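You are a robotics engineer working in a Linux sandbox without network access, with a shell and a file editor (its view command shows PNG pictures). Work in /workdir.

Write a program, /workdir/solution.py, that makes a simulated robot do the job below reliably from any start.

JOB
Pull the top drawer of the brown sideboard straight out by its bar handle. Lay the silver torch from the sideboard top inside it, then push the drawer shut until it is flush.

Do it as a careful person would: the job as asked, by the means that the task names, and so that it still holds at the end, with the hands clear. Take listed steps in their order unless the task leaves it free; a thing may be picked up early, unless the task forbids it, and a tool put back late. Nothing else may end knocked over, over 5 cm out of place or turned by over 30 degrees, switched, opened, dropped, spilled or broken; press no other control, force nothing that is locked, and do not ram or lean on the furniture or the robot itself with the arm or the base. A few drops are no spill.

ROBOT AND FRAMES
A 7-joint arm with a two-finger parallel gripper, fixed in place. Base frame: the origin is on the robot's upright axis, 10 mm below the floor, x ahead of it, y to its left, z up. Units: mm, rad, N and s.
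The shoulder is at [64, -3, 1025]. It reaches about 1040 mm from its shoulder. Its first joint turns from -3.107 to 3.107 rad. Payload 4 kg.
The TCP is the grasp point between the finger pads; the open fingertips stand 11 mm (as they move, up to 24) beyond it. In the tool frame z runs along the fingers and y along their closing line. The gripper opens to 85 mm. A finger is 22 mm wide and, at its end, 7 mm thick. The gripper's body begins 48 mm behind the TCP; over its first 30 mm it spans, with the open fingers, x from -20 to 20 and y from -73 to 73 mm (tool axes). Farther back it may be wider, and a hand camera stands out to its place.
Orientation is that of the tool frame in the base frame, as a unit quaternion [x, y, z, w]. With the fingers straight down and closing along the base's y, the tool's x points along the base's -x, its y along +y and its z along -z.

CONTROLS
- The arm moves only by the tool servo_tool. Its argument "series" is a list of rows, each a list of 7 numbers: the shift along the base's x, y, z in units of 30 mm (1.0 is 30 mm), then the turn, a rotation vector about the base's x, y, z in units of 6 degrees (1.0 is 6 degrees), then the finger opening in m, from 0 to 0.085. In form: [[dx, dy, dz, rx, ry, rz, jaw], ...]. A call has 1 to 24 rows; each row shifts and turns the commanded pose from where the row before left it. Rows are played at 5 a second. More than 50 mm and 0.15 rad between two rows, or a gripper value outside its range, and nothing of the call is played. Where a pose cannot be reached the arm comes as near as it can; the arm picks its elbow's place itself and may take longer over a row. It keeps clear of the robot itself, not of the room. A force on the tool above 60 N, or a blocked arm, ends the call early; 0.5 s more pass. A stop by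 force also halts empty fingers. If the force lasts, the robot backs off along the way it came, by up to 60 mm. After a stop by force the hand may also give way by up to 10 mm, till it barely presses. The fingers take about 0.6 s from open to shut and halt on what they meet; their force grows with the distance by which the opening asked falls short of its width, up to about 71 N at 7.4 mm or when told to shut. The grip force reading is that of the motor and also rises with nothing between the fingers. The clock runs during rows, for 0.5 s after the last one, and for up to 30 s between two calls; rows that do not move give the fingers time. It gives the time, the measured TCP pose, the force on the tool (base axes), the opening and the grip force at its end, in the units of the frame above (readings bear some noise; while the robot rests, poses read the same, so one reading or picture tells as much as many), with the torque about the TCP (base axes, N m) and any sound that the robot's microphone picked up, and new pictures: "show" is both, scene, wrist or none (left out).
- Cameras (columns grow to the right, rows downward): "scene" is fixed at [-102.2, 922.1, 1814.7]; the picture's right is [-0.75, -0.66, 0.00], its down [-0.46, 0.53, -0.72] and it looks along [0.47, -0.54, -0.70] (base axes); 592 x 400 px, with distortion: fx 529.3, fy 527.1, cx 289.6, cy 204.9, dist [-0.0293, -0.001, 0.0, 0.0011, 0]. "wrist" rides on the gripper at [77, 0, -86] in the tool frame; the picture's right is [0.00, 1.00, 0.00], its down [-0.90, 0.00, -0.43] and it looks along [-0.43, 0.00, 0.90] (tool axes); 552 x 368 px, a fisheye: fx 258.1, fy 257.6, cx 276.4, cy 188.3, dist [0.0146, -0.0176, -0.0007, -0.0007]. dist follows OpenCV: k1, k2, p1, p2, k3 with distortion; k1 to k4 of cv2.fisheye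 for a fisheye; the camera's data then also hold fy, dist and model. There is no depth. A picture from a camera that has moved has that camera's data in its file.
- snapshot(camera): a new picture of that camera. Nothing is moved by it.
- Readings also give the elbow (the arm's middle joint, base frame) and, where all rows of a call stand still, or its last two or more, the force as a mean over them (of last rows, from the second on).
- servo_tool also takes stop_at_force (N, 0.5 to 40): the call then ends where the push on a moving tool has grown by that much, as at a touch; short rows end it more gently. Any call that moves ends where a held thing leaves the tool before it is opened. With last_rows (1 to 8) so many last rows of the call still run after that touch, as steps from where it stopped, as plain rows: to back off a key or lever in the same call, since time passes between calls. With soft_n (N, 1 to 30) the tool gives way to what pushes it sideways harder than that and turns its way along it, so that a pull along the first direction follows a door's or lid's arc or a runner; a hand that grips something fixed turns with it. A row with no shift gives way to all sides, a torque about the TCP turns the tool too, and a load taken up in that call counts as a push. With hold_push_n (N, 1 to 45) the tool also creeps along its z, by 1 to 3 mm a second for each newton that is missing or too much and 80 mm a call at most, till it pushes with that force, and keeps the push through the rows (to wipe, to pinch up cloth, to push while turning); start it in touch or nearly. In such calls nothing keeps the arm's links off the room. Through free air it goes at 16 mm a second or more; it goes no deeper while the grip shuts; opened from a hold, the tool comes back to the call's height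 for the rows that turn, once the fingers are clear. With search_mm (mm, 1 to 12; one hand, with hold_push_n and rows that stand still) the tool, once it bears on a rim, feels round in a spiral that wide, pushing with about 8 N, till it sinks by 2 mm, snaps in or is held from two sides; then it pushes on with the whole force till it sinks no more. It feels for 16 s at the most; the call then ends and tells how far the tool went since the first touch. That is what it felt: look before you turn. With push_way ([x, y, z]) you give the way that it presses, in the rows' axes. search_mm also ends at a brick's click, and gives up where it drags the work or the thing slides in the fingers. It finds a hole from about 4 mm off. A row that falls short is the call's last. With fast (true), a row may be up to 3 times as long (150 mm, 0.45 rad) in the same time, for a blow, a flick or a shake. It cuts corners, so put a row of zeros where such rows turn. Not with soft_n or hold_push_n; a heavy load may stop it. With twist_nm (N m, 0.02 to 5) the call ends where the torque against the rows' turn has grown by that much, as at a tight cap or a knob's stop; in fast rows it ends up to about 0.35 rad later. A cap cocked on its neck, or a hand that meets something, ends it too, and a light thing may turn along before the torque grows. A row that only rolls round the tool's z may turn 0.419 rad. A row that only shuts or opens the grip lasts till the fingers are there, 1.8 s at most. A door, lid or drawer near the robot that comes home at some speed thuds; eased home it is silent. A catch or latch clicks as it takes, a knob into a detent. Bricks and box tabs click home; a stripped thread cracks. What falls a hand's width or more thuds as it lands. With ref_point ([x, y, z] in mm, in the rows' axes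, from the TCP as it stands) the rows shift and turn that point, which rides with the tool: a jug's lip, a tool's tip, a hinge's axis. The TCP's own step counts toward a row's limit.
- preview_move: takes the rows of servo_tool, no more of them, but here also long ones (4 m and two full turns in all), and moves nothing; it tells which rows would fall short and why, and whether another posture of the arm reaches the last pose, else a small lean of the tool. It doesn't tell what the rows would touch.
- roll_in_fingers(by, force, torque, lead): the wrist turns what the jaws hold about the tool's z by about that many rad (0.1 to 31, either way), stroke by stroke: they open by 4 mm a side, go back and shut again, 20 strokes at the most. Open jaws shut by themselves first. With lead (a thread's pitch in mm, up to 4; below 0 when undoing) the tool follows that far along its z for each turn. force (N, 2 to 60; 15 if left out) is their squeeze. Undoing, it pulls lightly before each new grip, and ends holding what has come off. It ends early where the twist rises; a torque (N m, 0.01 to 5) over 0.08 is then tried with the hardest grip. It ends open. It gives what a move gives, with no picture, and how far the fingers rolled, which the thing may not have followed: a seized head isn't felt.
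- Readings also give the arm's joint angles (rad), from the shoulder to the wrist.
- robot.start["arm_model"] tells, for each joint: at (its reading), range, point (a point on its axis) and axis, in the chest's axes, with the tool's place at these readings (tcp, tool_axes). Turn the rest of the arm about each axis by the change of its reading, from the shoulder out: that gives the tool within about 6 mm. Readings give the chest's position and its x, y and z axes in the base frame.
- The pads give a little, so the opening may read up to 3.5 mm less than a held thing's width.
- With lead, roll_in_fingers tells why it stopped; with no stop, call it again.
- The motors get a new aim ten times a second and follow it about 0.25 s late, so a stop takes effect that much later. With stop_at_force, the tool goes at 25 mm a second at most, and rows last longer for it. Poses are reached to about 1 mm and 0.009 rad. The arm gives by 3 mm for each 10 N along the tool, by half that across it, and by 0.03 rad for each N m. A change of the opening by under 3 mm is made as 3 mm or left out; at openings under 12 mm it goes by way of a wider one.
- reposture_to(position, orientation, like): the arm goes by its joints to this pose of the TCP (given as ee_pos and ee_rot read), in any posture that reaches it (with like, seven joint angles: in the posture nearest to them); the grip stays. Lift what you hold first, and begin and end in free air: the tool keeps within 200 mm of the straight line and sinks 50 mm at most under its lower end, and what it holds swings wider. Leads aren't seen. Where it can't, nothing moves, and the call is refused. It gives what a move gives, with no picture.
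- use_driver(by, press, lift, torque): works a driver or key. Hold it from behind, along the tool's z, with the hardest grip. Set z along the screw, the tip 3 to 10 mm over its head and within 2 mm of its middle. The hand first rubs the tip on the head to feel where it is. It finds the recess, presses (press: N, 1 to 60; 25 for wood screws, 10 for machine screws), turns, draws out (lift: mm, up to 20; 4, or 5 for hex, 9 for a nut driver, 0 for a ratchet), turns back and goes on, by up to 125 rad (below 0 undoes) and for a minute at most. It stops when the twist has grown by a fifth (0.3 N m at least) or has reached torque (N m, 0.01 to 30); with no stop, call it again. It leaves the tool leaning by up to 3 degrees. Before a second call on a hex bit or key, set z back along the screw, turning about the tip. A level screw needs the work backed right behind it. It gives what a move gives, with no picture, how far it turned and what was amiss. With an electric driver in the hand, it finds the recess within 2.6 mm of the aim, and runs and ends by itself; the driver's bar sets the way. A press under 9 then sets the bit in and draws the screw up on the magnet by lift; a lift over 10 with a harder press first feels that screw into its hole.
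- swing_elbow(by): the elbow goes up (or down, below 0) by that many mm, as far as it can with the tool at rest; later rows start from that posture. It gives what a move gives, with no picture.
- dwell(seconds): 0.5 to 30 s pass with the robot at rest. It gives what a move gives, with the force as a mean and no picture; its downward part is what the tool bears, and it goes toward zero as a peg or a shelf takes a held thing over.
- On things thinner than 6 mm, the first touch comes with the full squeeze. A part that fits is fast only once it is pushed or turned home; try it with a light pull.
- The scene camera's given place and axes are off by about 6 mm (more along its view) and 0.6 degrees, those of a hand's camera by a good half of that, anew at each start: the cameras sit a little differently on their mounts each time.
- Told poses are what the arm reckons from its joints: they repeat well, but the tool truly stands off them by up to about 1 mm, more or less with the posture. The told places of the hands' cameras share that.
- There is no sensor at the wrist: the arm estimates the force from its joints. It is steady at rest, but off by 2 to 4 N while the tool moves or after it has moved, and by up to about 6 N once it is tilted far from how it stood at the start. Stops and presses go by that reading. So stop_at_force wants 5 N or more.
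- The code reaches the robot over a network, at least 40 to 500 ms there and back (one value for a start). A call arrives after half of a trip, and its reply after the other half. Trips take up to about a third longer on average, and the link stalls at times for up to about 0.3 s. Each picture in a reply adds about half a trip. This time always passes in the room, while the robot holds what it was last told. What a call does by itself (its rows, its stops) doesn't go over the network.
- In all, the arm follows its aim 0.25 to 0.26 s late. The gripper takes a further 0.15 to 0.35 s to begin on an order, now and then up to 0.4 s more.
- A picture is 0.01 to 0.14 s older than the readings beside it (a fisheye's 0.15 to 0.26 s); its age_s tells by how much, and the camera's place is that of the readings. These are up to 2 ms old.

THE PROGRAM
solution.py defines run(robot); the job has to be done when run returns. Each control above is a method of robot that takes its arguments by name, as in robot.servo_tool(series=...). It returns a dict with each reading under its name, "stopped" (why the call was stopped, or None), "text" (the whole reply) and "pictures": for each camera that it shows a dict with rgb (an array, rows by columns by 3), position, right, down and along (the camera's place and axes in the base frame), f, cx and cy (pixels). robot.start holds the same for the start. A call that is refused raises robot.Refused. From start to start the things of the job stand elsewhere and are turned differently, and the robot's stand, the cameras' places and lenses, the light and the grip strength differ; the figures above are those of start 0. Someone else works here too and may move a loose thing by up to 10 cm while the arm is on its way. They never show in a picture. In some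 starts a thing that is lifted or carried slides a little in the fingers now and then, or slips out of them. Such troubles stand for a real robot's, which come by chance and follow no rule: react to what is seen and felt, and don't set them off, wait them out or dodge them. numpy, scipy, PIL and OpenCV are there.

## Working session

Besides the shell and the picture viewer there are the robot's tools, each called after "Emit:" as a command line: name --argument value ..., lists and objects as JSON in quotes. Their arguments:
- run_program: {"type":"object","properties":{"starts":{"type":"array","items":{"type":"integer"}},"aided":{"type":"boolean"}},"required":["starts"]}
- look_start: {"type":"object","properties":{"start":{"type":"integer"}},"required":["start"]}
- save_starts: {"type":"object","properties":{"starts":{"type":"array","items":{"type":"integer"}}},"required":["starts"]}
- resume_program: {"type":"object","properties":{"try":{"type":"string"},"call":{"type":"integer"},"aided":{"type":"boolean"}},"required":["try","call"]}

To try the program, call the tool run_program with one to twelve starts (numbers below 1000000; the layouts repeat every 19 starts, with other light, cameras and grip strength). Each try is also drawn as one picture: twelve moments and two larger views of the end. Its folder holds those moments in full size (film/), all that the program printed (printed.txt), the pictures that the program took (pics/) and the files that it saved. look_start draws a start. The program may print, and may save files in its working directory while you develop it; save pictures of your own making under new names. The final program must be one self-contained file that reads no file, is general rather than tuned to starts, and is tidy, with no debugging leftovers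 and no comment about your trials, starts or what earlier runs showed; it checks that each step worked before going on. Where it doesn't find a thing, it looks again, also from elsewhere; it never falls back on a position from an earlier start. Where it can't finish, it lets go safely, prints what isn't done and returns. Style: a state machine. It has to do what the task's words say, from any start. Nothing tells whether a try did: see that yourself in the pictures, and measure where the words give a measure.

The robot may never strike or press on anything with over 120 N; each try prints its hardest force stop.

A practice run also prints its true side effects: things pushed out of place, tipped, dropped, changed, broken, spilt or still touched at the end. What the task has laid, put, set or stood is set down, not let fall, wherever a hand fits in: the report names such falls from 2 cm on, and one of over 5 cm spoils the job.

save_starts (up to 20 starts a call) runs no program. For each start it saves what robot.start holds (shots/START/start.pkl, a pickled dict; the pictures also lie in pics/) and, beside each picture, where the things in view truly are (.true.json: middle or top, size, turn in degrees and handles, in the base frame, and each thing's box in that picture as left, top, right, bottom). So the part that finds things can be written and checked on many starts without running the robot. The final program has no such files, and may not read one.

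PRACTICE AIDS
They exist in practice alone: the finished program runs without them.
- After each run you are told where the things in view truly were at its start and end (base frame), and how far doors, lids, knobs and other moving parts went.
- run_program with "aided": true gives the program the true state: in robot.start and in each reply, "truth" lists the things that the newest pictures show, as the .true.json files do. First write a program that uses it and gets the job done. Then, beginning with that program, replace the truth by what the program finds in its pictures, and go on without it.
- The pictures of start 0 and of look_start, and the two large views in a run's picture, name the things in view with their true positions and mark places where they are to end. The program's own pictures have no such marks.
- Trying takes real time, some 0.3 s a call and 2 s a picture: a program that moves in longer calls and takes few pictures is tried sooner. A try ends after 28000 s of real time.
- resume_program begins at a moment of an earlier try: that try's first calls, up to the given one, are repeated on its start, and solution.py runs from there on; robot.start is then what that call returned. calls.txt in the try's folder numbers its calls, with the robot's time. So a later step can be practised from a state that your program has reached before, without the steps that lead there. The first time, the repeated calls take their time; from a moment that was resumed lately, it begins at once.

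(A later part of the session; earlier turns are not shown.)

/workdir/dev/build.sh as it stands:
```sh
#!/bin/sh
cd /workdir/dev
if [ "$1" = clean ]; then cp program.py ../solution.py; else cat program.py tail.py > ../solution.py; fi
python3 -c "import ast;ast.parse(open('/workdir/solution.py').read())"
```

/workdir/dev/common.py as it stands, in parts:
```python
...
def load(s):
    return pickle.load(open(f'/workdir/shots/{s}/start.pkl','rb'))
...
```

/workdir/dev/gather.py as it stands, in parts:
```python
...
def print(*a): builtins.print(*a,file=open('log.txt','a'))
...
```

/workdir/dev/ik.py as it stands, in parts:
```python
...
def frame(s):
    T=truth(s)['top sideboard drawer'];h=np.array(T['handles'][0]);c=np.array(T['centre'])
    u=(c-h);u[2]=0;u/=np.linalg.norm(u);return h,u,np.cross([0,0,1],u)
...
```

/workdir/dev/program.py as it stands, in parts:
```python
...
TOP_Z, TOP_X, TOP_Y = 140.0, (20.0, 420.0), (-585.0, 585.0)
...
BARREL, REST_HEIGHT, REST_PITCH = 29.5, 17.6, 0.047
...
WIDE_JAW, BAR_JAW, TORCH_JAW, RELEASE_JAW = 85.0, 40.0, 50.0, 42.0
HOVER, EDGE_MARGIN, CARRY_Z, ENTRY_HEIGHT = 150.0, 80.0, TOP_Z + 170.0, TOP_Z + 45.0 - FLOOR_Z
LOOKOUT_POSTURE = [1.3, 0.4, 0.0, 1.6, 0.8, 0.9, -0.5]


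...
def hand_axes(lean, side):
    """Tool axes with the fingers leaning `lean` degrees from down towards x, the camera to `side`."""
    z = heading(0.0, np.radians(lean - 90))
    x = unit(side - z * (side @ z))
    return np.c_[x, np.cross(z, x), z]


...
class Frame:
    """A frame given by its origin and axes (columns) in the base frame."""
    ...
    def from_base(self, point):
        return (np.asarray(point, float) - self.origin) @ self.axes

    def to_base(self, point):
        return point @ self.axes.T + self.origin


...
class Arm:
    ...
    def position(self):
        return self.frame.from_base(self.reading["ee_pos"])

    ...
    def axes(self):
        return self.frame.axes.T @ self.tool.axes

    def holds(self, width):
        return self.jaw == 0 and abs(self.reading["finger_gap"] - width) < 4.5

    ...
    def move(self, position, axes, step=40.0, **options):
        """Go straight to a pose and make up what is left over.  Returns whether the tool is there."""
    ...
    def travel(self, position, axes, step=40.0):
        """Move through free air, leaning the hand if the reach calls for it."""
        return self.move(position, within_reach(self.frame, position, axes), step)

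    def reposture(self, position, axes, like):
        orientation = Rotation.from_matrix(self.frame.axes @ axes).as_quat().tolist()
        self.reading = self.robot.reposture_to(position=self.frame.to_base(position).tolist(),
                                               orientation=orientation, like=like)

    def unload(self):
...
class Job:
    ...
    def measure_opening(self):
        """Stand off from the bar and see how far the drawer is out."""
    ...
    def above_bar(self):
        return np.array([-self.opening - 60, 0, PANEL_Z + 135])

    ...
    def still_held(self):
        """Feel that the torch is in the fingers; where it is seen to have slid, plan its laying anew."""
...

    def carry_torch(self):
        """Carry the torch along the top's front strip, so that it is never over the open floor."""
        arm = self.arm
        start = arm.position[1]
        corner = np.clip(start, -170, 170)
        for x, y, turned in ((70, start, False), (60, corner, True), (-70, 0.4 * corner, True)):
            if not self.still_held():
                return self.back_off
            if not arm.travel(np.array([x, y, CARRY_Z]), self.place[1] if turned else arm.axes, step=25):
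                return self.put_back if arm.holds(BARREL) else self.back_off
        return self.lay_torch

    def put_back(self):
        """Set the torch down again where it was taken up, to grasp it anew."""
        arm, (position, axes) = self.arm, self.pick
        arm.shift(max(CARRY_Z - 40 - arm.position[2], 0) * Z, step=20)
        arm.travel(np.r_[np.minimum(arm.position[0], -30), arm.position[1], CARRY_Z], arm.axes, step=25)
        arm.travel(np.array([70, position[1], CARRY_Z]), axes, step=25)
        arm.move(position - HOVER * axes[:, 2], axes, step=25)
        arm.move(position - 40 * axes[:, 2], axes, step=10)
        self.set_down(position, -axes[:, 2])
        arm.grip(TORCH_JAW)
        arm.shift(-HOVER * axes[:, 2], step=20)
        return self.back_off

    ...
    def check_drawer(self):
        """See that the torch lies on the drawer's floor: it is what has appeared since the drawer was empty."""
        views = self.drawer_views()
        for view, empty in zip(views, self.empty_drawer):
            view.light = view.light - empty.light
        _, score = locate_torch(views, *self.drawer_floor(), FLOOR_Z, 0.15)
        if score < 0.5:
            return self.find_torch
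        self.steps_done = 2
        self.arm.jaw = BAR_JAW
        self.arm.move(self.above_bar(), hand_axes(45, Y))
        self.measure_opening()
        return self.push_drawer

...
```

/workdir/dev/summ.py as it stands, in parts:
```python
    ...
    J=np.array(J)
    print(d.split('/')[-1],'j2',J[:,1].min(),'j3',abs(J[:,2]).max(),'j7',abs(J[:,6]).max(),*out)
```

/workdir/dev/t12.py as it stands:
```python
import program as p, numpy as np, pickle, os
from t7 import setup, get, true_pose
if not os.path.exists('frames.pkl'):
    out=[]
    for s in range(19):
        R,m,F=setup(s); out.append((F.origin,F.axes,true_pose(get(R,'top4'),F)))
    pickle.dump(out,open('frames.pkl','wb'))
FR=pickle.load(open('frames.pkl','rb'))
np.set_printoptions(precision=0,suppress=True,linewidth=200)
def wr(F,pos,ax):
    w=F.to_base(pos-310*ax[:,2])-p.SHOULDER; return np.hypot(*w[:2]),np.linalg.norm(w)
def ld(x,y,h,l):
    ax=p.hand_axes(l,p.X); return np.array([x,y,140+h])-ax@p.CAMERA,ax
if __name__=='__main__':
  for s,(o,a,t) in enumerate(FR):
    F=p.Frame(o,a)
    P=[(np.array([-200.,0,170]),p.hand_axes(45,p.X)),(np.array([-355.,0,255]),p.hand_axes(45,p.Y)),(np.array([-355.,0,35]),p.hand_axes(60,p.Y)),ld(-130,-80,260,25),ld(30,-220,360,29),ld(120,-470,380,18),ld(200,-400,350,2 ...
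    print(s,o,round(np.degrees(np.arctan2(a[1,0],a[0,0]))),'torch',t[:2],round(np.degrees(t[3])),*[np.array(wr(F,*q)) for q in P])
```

```bash
cd /workdir/dev && cat > t14.py <<'EOF'
import program as p,pickle,numpy as np
from scipy.spatial.transform import Rotation as Rot
from scipy.optimize import least_squares
from t12 import FR,ld
np.set_printoptions(precision=2,suppress=True,linewidth=200)
M=pickle.load(open('/workdir/shots/7/start.pkl','rb'))['arm_model']
def fk(q):
    R=np.eye(3);t=np.zeros(3)
    for a,q0,pt,ax in zip(q,M['at'],M['point'],M['axis']):
        r=Rot.from_rotvec(np.array(ax)*(a-q0)).as_matrix();t=t+R@(pt-r@pt);R=R@r
    return R@M['tcp']+t+(0,0,1025),R@np.array(M['tool_axes']).T
def ik(pos,ax,q0,j3):
    def f(q):
        a,b=fk(q);return np.r_[(a-pos)/100,Rot.from_matrix(b@ax.T).as_rotvec(),q[2]-j3]
    return least_squares(f,q0).x
if __name__=='__main__':
  for j3 in(-.1,-.6,-.9): print('lookout',ik(np.array([280,480,1000.]),p.hand_axes(35,p.Y),[1.4,.5,-.1,1.5,.7,1.2,-.3],j3))
  for s in(7,2,10,18):
    F=p.Frame(*FR[s][:2])
    B=lambda pos,ax:(F.to_base(np.array(pos,float)),F.axes@ax)
    a=ik(*B(*ld(-130,-80,260,25)),[1.2,.5,.3,1.7,.3,.8,-1.3],.3)
    b=ik(*B((-355,0,255),p.hand_axes(45,p.Y)),[1.6,.7,0,1.7,.9,1.1,-.7],-.6)
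    c=ik(*B((-356,0,35),p.hand_axes(60,p.Y)),[1.8,1.3,0,1.6,1.1,1,-1.2],-.6)
    print(s,b,c,[F.from_base(fk(a+t*(b-a))[0]).round().tolist() for t in(.25,.5,.75)])
EOF
python3 t14.py
```

```text
lookout [ 1.42  0.5  -0.1   1.54  0.73  1.17 -0.25]
lookout [ 1.11  0.58 -0.6   1.52  0.96  1.34 -0.41]
lookout [ 0.96  0.67 -0.9   1.52  1.11  1.48 -0.5 ]
7 [ 1.55  0.86 -0.6   1.42  1.16  1.53 -0.78] [ 1.65  1.43 -0.6   1.31  1.55  1.66 -1.17] [[-220.0, -70.0, 261.0], [-266.0, -55.0, 248.0], [-310.0, -31.0, 247.0]]
2 [ 1.23  0.77 -0.6   1.69  1.17  1.42 -0.89] [ 1.34  1.41 -0.6   1.56  1.59  1.64 -1.37] [[-223.0, -73.0, 258.0], [-269.0, -61.0, 245.0], [-310.0, -36.0, 245.0]]
10 [ 1.15  0.7  -0.6   1.77  1.18  1.36 -0.87] [ 1.26  1.37 -0.6   1.69  1.63  1.63 -1.41] [[-226.0, -73.0, 256.0], [-273.0, -63.0, 242.0], [-312.0, -39.0, 243.0]]
18 [ 1.41  0.75 -0.6   1.68  1.13  1.45 -0.91] [ 1.51  1.39 -0.6   1.56  1.53  1.65 -1.38] [[-220.0, -70.0, 261.0], [-266.0, -57.0, 249.0], [-309.0, -33.0, 247.0]]
```

```bash
cd /workdir/dev && python3 - <<'EOF'
s=open('program.py').read()
def rep(a,b):
    global s
    assert s.count(a)==1,(s.count(a),a)
    s=s.replace(a,b)
rep('''LOOKOUT_POSTURE = [1.3, 0.4, 0.0, 1.6, 0.8, 0.9, -0.5]
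''','''
# Postures in which the elbow stays away from the mast on the robot's stand.
LOOKOUT_POSTURE = [1.0, 0.65, -0.85, 1.5, 1.1, 1.45, -0.5]
PUSH_POSTURE = [1.35, 0.8, -0.6, 1.6, 1.15, 1.45, -0.85]
''')
rep('''        orientation = Rotation.from_matrix(self.frame.axes @ axes).as_quat().tolist()
        self.reading = self.robot.reposture_to(position=self.frame.to_base(position).tolist(),
                                               orientation=orientation, like=like)
''','''        """Go to a pose in the posture nearest to `like`, or straight there if that is refused."""
        orientation = Rotation.from_matrix(self.frame.axes @ axes).as_quat().tolist()
        try:
            self.reading = self.robot.reposture_to(position=self.frame.to_base(position).tolist(),
                                                   orientation=orientation, like=like)
        except self.robot.Refused:
            self.move(position, axes)
''')
rep('''        self.arm.jaw = BAR_JAW
        self.arm.move(self.above_bar(), hand_axes(45, Y))
        self.measure_opening()
''','''        self.arm.reposture(self.above_bar(), hand_axes(45, Y), PUSH_POSTURE)
        self.arm.jaw = BAR_JAW
        self.measure_opening()
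''')
rep('''    def carry_torch(self):
        """Carry the torch along the top's front strip, so that it is never over the open floor."""
        arm = self.arm
        start = arm.position[1]
        corner = np.clip(start, -170, 170)
        for x, y, turned in ((70, start, False), (60, corner, True), (-70, 0.4 * corner, True)):
            if not self.still_held():
                return self.back_off
            if not arm.travel(np.array([x, y, CARRY_Z]), self.place[1] if turned else arm.axes, step=25):
                return self.put_back if arm.holds(BARREL) else self.back_off
        return self.lay_torch
''','''    def route(self):
        """Waypoints from the torch's place to the drawer, along the top's front strip and never over the open floor."""
        start = np.clip(self.pick[0][1], TOP_Y[0] + EDGE_MARGIN, TOP_Y[1] - EDGE_MARGIN)
        corner = np.clip(start, -170, 170)
        return np.array([[80, start, CARRY_Z], [60, corner, CARRY_Z], [-70, 0.4 * corner, CARRY_Z]])

    def carry_torch(self):
        """Carry the torch over the drawer, turning it on the way as it is to lie."""
        arm = self.arm
        for leg, waypoint in enumerate(self.route()):
            if not self.still_held():
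                return self.back_off
            if not arm.travel(waypoint, self.place[1] if leg else arm.axes, step=25):
                return self.put_back if arm.holds(BARREL) else self.back_off
        return self.lay_torch
''')
rep('''        arm.travel(np.r_[np.minimum(arm.position[0], -30), arm.position[1], CARRY_Z], arm.axes, step=25)
        arm.travel(np.array([70, position[1], CARRY_Z]), axes, step=25)
''','''        start, corner, _ = self.route()
        if arm.position[0] < TOP_X[0]:
            arm.travel(corner, arm.axes, step=25)
        arm.travel(start, axes, step=25)
''')
open('program.py','w').write(s)
EOF
./build.sh; sed -i "s/print(d.split('\/')\[-1\],'j2'/print(d.split('\/')[-1],'j1',J[:,0].max(),'j6',J[:,5].max(),'j2'/" summ.py
```

```text
(no output)
```

Emit:
run_program --starts '[1014,2000,2001,2002,2003,2004,2005,2006,2007,2008]'

```text
start 1014: the program ran to its end; ended at 176 s after 73 calls; force stops 0; side effects: none; picture: runs/019_start1014/film.png
truly, at the start (base frame, mm): top sideboard drawer middle [641.0, 601.0, 638.0], slid to 0.0 (shut 0.0, open 308.0); torch middle [574.0, 132.0, 830.0], turned 94.0 degrees
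truly, at the end (base frame, mm): top sideboard drawer middle [641.0, 601.0, 638.0], slid to 0.0 (shut 0.0, open 308.0); tumbler middle [625.0, 479.0, 853.0], turned -84.0 degrees; water bottle middle [660.0, 623.0, 914.0], turned -84.0 degrees; lid middle [660.0, 623.0, 1017.0], turned -84.0 degrees
truly, parts that move: top sideboard drawer slides from 0 (shut) to 308 (open) mm: 0 at the start, 0 to 294.5 on the way, 0 at the end; middle sideboard drawer slides from 0 (shut) to 308 (open) mm: 0 at the start, 0 to 0 on the way, 0 at the end; right sideboard door turns from 0 (shut) to 108 (open) degrees: 0 at the start, 0 to 0 on the way, 0 at the end; left sideboard door turns from 0 (shut) to 108 (open) degrees: 0 at the start, 0 to 0 on the way, 0 at the end
Done: the torch lies in the top drawer, which is shut.
fi_d me_b pu_d lo_i fi_t gr_t ca_t la_t ch_d pu_d

start 2000: the program ran to its end; ended at 159 s after 87 calls; force stops 0; side effects: none; picture: runs/019_start2000/film.png
truly, at the start (base frame, mm): top sideboard drawer middle [771.0, 472.0, 621.0], slid to 0.0 (shut 0.0, open 308.0); torch middle [848.0, 1.0, 813.0], turned 83.0 degrees
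truly, at the end (base frame, mm): top sideboard drawer middle [771.0, 472.0, 621.0], slid to 0.0 (shut 0.0, open 308.0); tumbler middle [748.0, 351.0, 836.0], turned -88.0 degrees; water bottle middle [792.0, 493.0, 897.0], turned -88.0 degrees; usb stick middle [717.0, 143.0, 795.0], turned -18.0 degrees; lid middle [792.0, 493.0, 1000.0], turned -88.0 degrees
truly, parts that move: top sideboard drawer slides from 0 (shut) to 308 (open) mm: 0 at the start, 0 to 294.4 on the way, 0 at the end; middle sideboard drawer slides from 0 (shut) to 308 (open) mm: 0 at the start, 0 to 0 on the way, 0 at the end; left sideboard door turns from 0 (shut) to 108 (open) degrees: 0 at the start, 0 to 0 on the way, 0 at the end
Done: the torch lies in the top drawer, which is shut.
fi_d me_b pu_d lo_i fi_t gr_t ba_o fi_t gr_t ca_t la_t ch_d pu_d

start 2001: the program ran to its end; ended at 134 s after 73 calls; force stops 0; side effects: none; picture: runs/019_start2001/film.png
truly, at the start (base frame, mm): top sideboard drawer middle [716.0, 492.0, 622.0], slid to 0.0 (shut 0.0, open 308.0); torch middle [797.0, 62.0, 814.0], turned -2.0 degrees; pen middle [681.0, -33.0, 797.0], turned -57.0 degrees; usb stick middle [666.0, 86.0, 796.0], turned -17.0 degrees
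truly, at the end (base frame, mm): top sideboard drawer middle [716.0, 492.0, 622.0], slid to 0.0 (shut 0.0, open 308.0); tumbler middle [693.0, 371.0, 838.0], turned -87.0 degrees; water bottle middle [737.0, 513.0, 898.0], turned -87.0 degrees; lid middle [737.0, 513.0, 1002.0], turned -87.0 degrees
truly, parts that move: top sideboard drawer slides from 0 (shut) to 308 (open) mm: 0 at the start, 0 to 298.2 on the way, 0 at the end; middle sideboard drawer slides from 0 (shut) to 308 (open) mm: 0 at the start, 0 to 0 on the way, 0 at the end; right sideboard door turns from 0 (shut) to 108 (open) degrees: 0 at the start, 0 to 0 on the way, 0 at the end; left sideboard door turns from 0 (shut) to 108 (open) degrees: 0 at the start, 0 to 0 on the way, 0 at the end
Done: the torch lies in the top drawer, which is shut.
fi_d me_b pu_d lo_i fi_t gr_t ca_t la_t ch_d pu_d

start 2002: the program ran to its end; ended at 130 s after 74 calls; force stops 0; side effects: none; picture: runs/019_start2002/film.png
truly, at the start (base frame, mm): top sideboard drawer middle [641.0, 601.0, 638.0], slid to 0.0 (shut 0.0, open 308.0); torch middle [574.0, 132.0, 830.0], turned 94.0 degrees
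truly, at the end (base frame, mm): top sideboard drawer middle [641.0, 601.0, 638.0], slid to 0.0 (shut 0.0, open 308.0); tumbler middle [625.0, 479.0, 853.0], turned -84.0 degrees; water bottle middle [660.0, 623.0, 914.0], turned -84.0 degrees; lid middle [660.0, 623.0, 1017.0], turned -84.0 degrees
truly, parts that move: top sideboard drawer slides from 0 (shut) to 308 (open) mm: 0 at the start, 0 to 295.1 on the way, 0 at the end; middle sideboard drawer slides from 0 (shut) to 308 (open) mm: 0 at the start, 0 to 0 on the way, 0 at the end; right sideboard door turns from 0 (shut) to 108 (open) degrees: 0 at the start, 0 to 0 on the way, 0 at the end; left sideboard door turns from 0 (shut) to 108 (open) degrees: 0 at the start, 0 to 0 on the way, 0 at the end
Done: the torch lies in the top drawer, which is shut.
fi_d me_b pu_d lo_i fi_t gr_t ca_t la_t ch_d pu_d

start 2003: the program ran to its end; ended at 179 s after 91 calls; force stops 0; side effects: none; picture: runs/019_start2003/film.png
truly, at the start (base frame, mm): top sideboard drawer middle [772.0, 404.0, 623.0], slid to 0.0 (shut 0.0, open 308.0); torch middle [805.0, -43.0, 815.0], turned -9.0 degrees; usb stick middle [677.0, -5.0, 797.0], turned -24.0 degrees; paper cup middle [772.0, 69.0, 849.0], turned -94.0 degrees; tumbler middle [736.0, 286.0, 838.0], turned -94.0 degrees; pen middle [679.0, -125.0, 797.0], turned -64.0 degrees
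truly, at the end (base frame, mm): top sideboard drawer middle [772.0, 404.0, 623.0], slid to 0.0 (shut 0.0, open 308.0); tumbler middle [736.0, 286.0, 838.0], turned -94.0 degrees; water bottle middle [795.0, 422.0, 899.0], turned -94.0 degrees; lid middle [795.0, 422.0, 1002.0], turned -94.0 degrees
truly, parts that move: top sideboard drawer slides from 0 (shut) to 308 (open) mm: 0 at the start, 0 to 296.3 on the way, 0 at the end; middle sideboard drawer slides from 0 (shut) to 308 (open) mm: 0 at the start, 0 to 0 on the way, 0 at the end; right sideboard door turns from 0 (shut) to 108 (open) degrees: 0 at the start, 0 to 0 on the way, 0 at the end; left sideboard door turns from 0 (shut) to 108 (open) degrees: 0 at the start, 0 to 0 on the way, 0 at the end
Done: the torch lies in the top drawer, which is shut.
fi_d me_b pu_d lo_i fi_t gr_t ca_t ba_o fi_t gr_t ca_t la_t ch_d pu_d

start 2004: the program ran to its end; ended at 131 s after 73 calls; force stops 0; side effects: none; picture: runs/019_start2004/film.png
truly, at the start (base frame, mm): top sideboard drawer middle [818.0, 396.0, 632.0], slid to 0.0 (shut 0.0, open 308.0); torch middle [880.0, -4.0, 823.0], turned -11.0 degrees; pen middle [751.0, -80.0, 806.0], turned -66.0 degrees; usb stick middle [754.0, 40.0, 805.0], turned -26.0 degrees
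truly, at the end (base frame, mm): top sideboard drawer middle [818.0, 396.0, 632.0], slid to 0.0 (shut 0.0, open 308.0); tumbler middle [777.0, 279.0, 847.0], turned -96.0 degrees; water bottle middle [842.0, 413.0, 907.0], turned -96.0 degrees; lid middle [842.0, 413.0, 1011.0], turned -96.0 degrees
truly, parts that move: top sideboard drawer slides from 0 (shut) to 308 (open) mm: 0 at the start, 0 to 292.5 on the way, 0 at the end; middle sideboard drawer slides from 0 (shut) to 308 (open) mm: 0 at the start, 0 to 0 on the way, 0 at the end; left sideboard door turns from 0 (shut) to 108 (open) degrees: 0 at the start, 0 to 0 on the way, 0 at the end
Done: the torch lies in the top drawer, which is shut.
fi_d me_b pu_d lo_i fi_t gr_t ca_t la_t ch_d pu_d

start 2005: the program ran to its end; ended at 157 s after 75 calls; force stops 0; side effects: none; picture: runs/019_start2005/film.png
truly, at the start (base frame, mm): top sideboard drawer middle [817.0, 360.0, 639.0], slid to 0.0 (shut 0.0, open 308.0); torch middle [803.0, -177.0, 830.0], turned 85.0 degrees
truly, at the end (base frame, mm): top sideboard drawer middle [817.0, 360.0, 639.0], slid to 0.0 (shut 0.0, open 308.0); tumbler middle [775.0, 245.0, 854.0], turned -97.0 degrees; water bottle middle [841.0, 378.0, 914.0], turned -97.0 degrees; lid middle [841.0, 378.0, 1018.0], turned -97.0 degrees
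truly, parts that move: top sideboard drawer slides from 0 (shut) to 308 (open) mm: 0 at the start, 0 to 293.5 on the way, 0 at the end; middle sideboard drawer slides from 0 (shut) to 308 (open) mm: 0 at the start, 0 to 0 on the way, 0 at the end; left sideboard door turns from 0 (shut) to 108 (open) degrees: 0 at the start, 0 to 0 on the way, 0 at the end
Done: the torch lies in the top drawer, which is shut.
fi_d me_b pu_d lo_i fi_t gr_t ca_t la_t ch_d pu_d

start 2006: the program ran to its end; ended at 169 s after 73 calls; force stops 0; side effects: none; picture: runs/019_start2006/film.png
truly, at the start (base frame, mm): top sideboard drawer middle [707.0, 539.0, 631.0], slid to 0.0 (shut 0.0, open 308.0); torch middle [751.0, 100.0, 823.0], turned -78.0 degrees; pen middle [659.0, 52.0, 806.0], turned -55.0 degrees; usb stick middle [638.0, 171.0, 805.0], turned -15.0 degrees; paper cup middle [721.0, 259.0, 857.0], turned -85.0 degrees
truly, at the end (base frame, mm): top sideboard drawer middle [707.0, 539.0, 631.0], slid to 0.0 (shut 0.0, open 308.0); tumbler middle [689.0, 417.0, 847.0], turned -85.0 degrees; water bottle middle [727.0, 560.0, 907.0], turned -85.0 degrees; lid middle [727.0, 560.0, 1011.0], turned -85.0 degrees; usb stick middle [638.0, 171.0, 805.0], turned -15.0 degrees
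truly, parts that move: top sideboard drawer slides from 0 (shut) to 308 (open) mm: 0 at the start, 0 to 294.4 on the way, 0 at the end; middle sideboard drawer slides from 0 (shut) to 308 (open) mm: 0 at the start, 0 to 0 on the way, 0 at the end; right sideboard door turns from 0 (shut) to 108 (open) degrees: 0 at the start, 0 to 0 on the way, 0 at the end; left sideboard door turns from 0 (shut) to 108 (open) degrees: 0 at the start, 0 to 0 on the way, 0 at the end
Done: the torch lies in the top drawer, which is shut.
fi_d me_b pu_d lo_i fi_t gr_t ca_t la_t ch_d pu_d

start 2007: the program ran to its end; ended at 171 s after 94 calls; force stops 0; side effects: none; picture: runs/019_start2007/film.png
truly, at the start (base frame, mm): top sideboard drawer middle [795.0, 457.0, 622.0], slid to 0.0 (shut 0.0, open 308.0); torch middle [667.0, 128.0, 813.0], turned -82.0 degrees
truly, at the end (base frame, mm): top sideboard drawer middle [795.0, 457.0, 622.0], slid to 0.0 (shut 0.0, open 308.0); tumbler middle [763.0, 338.0, 837.0], turned -92.0 degrees; water bottle middle [817.0, 477.0, 897.0], turned -92.0 degrees; lid middle [817.0, 477.0, 1001.0], turned -92.0 degrees
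truly, parts that move: top sideboard drawer slides from 0 (shut) to 308 (open) mm: 0 at the start, 0 to 292.4 on the way, 0 at the end; middle sideboard drawer slides from 0 (shut) to 308 (open) mm: 0 at the start, 0 to 0 on the way, 0 at the end; right sideboard door turns from 0 (shut) to 108 (open) degrees: 0 at the start, 0 to 0 on the way, 0 at the end; left sideboard door turns from 0 (shut) to 108 (open) degrees: 0 at the start, 0 to 0 on the way, 0 at the end
Done: the torch lies in the top drawer, which is shut.
fi_d me_b pu_d lo_i fi_t gr_t ca_t ba_o fi_t gr_t ca_t la_t ch_d pu_d

start 2008: the program ran to its end; ended at 144 s after 74 calls; force stops 0; side effects: none; picture: runs/019_start2008/film.png
truly, at the start (base frame, mm): top sideboard drawer middle [740.0, 495.0, 640.0], slid to 0.0 (shut 0.0, open 308.0); torch middle [817.0, 2.0, 832.0], turned -105.0 degrees; pen middle [708.0, 51.0, 814.0], turned -57.0 degrees; usb stick middle [691.0, 170.0, 814.0], turned -17.0 degrees
truly, at the end (base frame, mm): top sideboard drawer middle [740.0, 495.0, 640.0], slid to 0.0 (shut 0.0, open 308.0); tumbler middle [719.0, 374.0, 855.0], turned -87.0 degrees; water bottle middle [760.0, 517.0, 916.0], turned -87.0 degrees; usb stick middle [691.0, 170.0, 814.0], turned -17.0 degrees; lid middle [760.0, 517.0, 1019.0], turned -87.0 degrees
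truly, parts that move: top sideboard drawer slides from 0 (shut) to 308 (open) mm: 0 at the start, 0 to 294.6 on the way, 0 at the end; middle sideboard drawer slides from 0 (shut) to 308 (open) mm: 0 at the start, 0 to 0 on the way, 0 at the end; left sideboard door turns from 0 (shut) to 108 (open) degrees: 0 at the start, 0 to 0 on the way, 0 at the end
Done: the torch lies in the top drawer, which is shut.
fi_d me_b pu_d lo_i fi_t gr_t ca_t la_t ch_d pu_d
```

```bash
cd /workdir/dev && python3 summ.py 019; grep -v '^    >' ../runs/019_start1014/log.txt | sed -E "s/ F \[[^]]*\] gap [0-9.]+ [0-9.]+//; s/\{[^}]*\}//" | awk '$4!="1"' | cut -c1-100
```

```text
019_start1014 j1 1.7 j6 1.6 j2 0.3 j3 0.7 j7 2.3 o292.3 s0.92 s0.99 G1,0,0,0,0 L20,0 P dz1/g29.7 c0.89 o292.9 o-0.23
019_start2000 j1 1.6 j6 1.6 j2 0.4 j3 0.8 j7 2.4 o293.0 s0.99 s0.99 G1,-16,6,0,0 s0.99 s0.99 G1,-24,0,0,0 L-40,20 P dz1/g28.8 c0.92 o293.4 o-0.35
019_start2001 j1 1.7 j6 1.5 j2 0.4 j3 0.7 j7 2.5 o296.2 s0.77 s0.98 G1,8,6,0,0 L-20,0 P dz1/g29.1 c0.92 o296.6 o-0.41
019_start2002 j1 1.8 j6 1.6 j2 0.3 j3 0.8 j7 2.3 o294.0 s0.98 s1.0 G1,0,0,0,0 L40,0 P dz1/g29.7 c0.93 o294.3 o0.387
019_start2003 j1 1.6 j6 1.6 j2 0.3 j3 0.7 j7 2.5 o295.5 s0.84 s0.99 G1,8,6,0,0 L-20,0 SLIP[grasp_torch [ 206. -445.  240.] up 68] s0.86 s0.98 G1,12,6,0,0 L0,-40 P dz1/g28.8 c0.95 o295.7 o-0.03
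019_start2004 j1 1.5 j6 1.4 j2 0.5 j3 0.7 j7 2.4 o292.6 s0.9 s0.99 G1,8,18,0,0 L-20,-20 P dz2/g28.9 c0.96 o292.4 o0.492
019_start2005 j1 1.5 j6 1.5 j2 0.4 j3 0.6 j7 2.4 o291.8 s0.86 s0.89 G1,-16,6,-24,0 L-20,20 P dz2/g28.5 c0.91 o291.0 o-0.84
019_start2006 j1 1.7 j6 1.6 j2 0.4 j3 0.7 j7 2.4 o293.7 s0.91 s0.99 G1,4,0,0,0 L-20,0 P dz1/g29.6 c0.92 o293.6 o0.651
019_start2007 j1 1.5 j6 1.6 j2 0.5 j3 0.6 j7 2.4 o291.3 s0.97 s0.99 G1,0,0,0,0 L40,20 SLIP[grasp_torch [  85. -294.  292.] up 125] s0.97 s0.97 G1,0,0,0,0 L0,0 P dz4/g29.5 c0.91 o290.7 o0.231
019_start2008 j1 1.6 j6 1.7 j2 0.4 j3 0.7 j7 2.4 o294.1 s0.84 s0.97 G1,20,0,0,0 L-20,0 P dz4/g28.5 c0.89 o293.1 o0.029
STATE find_drawer
  1 1.2s servo 2  [ 214.8  405.5 1100.3] j [ 1.2  0.3 -0.1  1.3  0.   1.5  1.9]  
  2 9.3s repos 0  [ 279.8  480.5 1000.4] j [ 1.   0.6 -0.8  1.5  1.1  1.4 -0.5]  
STATE measure_bar
  4 14.5s servo 13  [-199.7   -0.9  169. ] j [ 1.3  1.  -0.5  1.5  1.3  1.2 -2.3]  
  6 19.9s servo 14  [-219.3   -0.3  130.8] j [ 1.5  1.2 -0.4  1.5  1.5  1.4 -1. ]  
  8 23.4s servo 4  [-130.4  -30.2   19.9] j [ 1.5  1.6 -0.2  1.3  1.7  1.5 -1.3]  
  10 26.5s servo 3  [-74.9   0.2  44.5] j [ 1.3  1.3 -0.3  1.4  1.7  1.2 -1. ]  
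STATE pull_drawer
  13 33.5s servo 5  [-1.6  0.2  0.6] j [ 1.2  1.4 -0.2  1.2  1.8  1.1 -0.9]  
  15 37.7s servo 6  [-29.7  -0.2   1.8] j [ 1.2  1.4 -0.2  1.3  1.7  1.1 -1. ]  
  16 43.3s servo 23  [-296.2   -0.4    2. ] j [ 1.7  1.4 -0.4  1.3  1.5  1.4 -1.2]  
  18 47.5s servo 2  [-350.2    1.1   31.8] j [ 1.7  1.4 -0.4  1.3  1.4  1.5 -1.2]  
  21 52.6s servo 6  [-352.2    0.   255.8] j [ 1.5  0.9 -0.6  1.4  1.2  1.6 -0.8]  
STATE look_inside
  22 56.4s servo 14  [-163.9   80.2  288.9] j [ 1.2  1.  -0.5  0.8  0.9  1.4 -1.6]  
  24 60.7s servo 5  [-163.9  -79.3  289.6] j [ 0.9  0.6 -0.6  1.5  0.8  1.1 -1.7]  
STATE find_torch
  26 66.0s servo 7  [   4.2 -218.2  397.4] j [ 0.5  0.4 -0.6  1.5  0.7  1.1 -1.2]  
  28 70.9s servo 7  [  73.1 -470.5  404.5] j [-0.2  0.4 -0.7  1.4  0.4  1.1 -0.4]  
  30 74.5s servo 2  [  10.6 -481.1  382.2] j [-0.3  0.4 -0.7  1.5  0.3  1.2 -0.4]  
  32 78.1s swing 0  [  11.3 -481.2  381.5] j [-0.1  0.3 -0.5  1.5  0.2  1.1 -0.3]  
STATE grasp_torch
  33 82.3s servo 13  [  56.5 -479.9  317.9] j [-0.2  0.7 -0.7  1.3  0.4  1.4  1.1]  
  35 85.9s servo 5  [  57.5 -481.2  232.1] j [-0.2  0.8 -0.7  1.4  0.5  1.2  1.1]  
  37 91.3s servo 13  [  57.7 -482.   167.1] j [-0.2  0.8 -0.7  1.5  0.6  1.   1. ]  
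  40 98.5s servo 11  [  78.  -481.1  317.4] j [-0.2  0.7 -0.7  1.2  0.5  1.4  1.1]  
STATE carry_torch
  44 107.2s servo 13  [  60.  -170.5  309.6] j [ 0.6  0.9 -0.4  0.7  0.3  1.6 -0.2]  
  46 111.3s servo 7  [-69.1 -67.9 310.3] j [ 0.8  0.8 -0.4  0.9  0.3  1.5 -0.5]  
STATE lay_torch
  48 115.9s servo 9  [-130.8   55.5  212.2] j [ 1.1  1.1 -0.4  0.6  0.4  1.5 -0.7]  
  50 120.5s servo 9  [-131.2   55.9   51.9] j [ 1.   1.3 -0.4  0.8  0.4  1.2 -0.7]  
  52 124.0s servo 4  [-130.4   56.2  -22.6] j [ 1.   1.4 -0.4  0.7  0.4  1.1 -0.7]  
  53 128.1s servo 21  [-129.9   56.3  -57.1] j [ 1.1  1.4 -0.4  0.7  0.4  1.  -0.7] stopped in row 1
  55 131.4s servo 3  [-130.7   55.7  -27.6] j [ 1.1  1.4 -0.4  0.7  0.4  1.1 -0.7]  
  56 134.1s servo 8  [-131.3   55.6  212.9] j [ 1.1  1.1 -0.4  0.6  0.3  1.5 -0.7]  
STATE check_drawer
  57 136.4s servo 6  [-163.3   79.5  289.8] j [ 1.4  0.9 -0.1  0.8  0.5  1.3 -1.4]  
  59 140.6s servo 4  [-163.3  -79.3  289.4] j [ 1.2  0.5 -0.1  1.5  0.6  1.  -1.5]  
  61 146.8s repos 0  [-352.7    0.1  255. ] j [ 1.5  0.9 -0.6  1.4  1.2  1.6 -0.8]  
  62 149.3s servo 6  [-352.5    0.6   34.8] j [ 1.7  1.4 -0.4  1.3  1.4  1.5 -1.2]  
STATE push_drawer
  65 155.0s servo 5  [-294.4   -0.5    1.2] j [ 1.7  1.4 -0.4  1.3  1.5  1.4 -1.2]  
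  67 162.5s servo 23  [-25.8  -0.1   1.3] j [ 1.3  1.4 -0.2  1.3  1.7  1.1 -1. ]  
  68 166.3s servo 22  [-0.2  0.   1.2] j [ 1.2  1.4 -0.1  1.2  1.7  1.  -1. ] stopped in row 14: the
  70 170.1s servo 2  [-52.4  -1.9  31.5] j [ 1.3  1.3 -0.2  1.4  1.7  1.1 -1. ]  
  73 175.8s servo 5  [-198.9   -0.7  149.6] j [ 1.5  1.1 -0.3  1.5  1.5  1.3 -1. ]  
```

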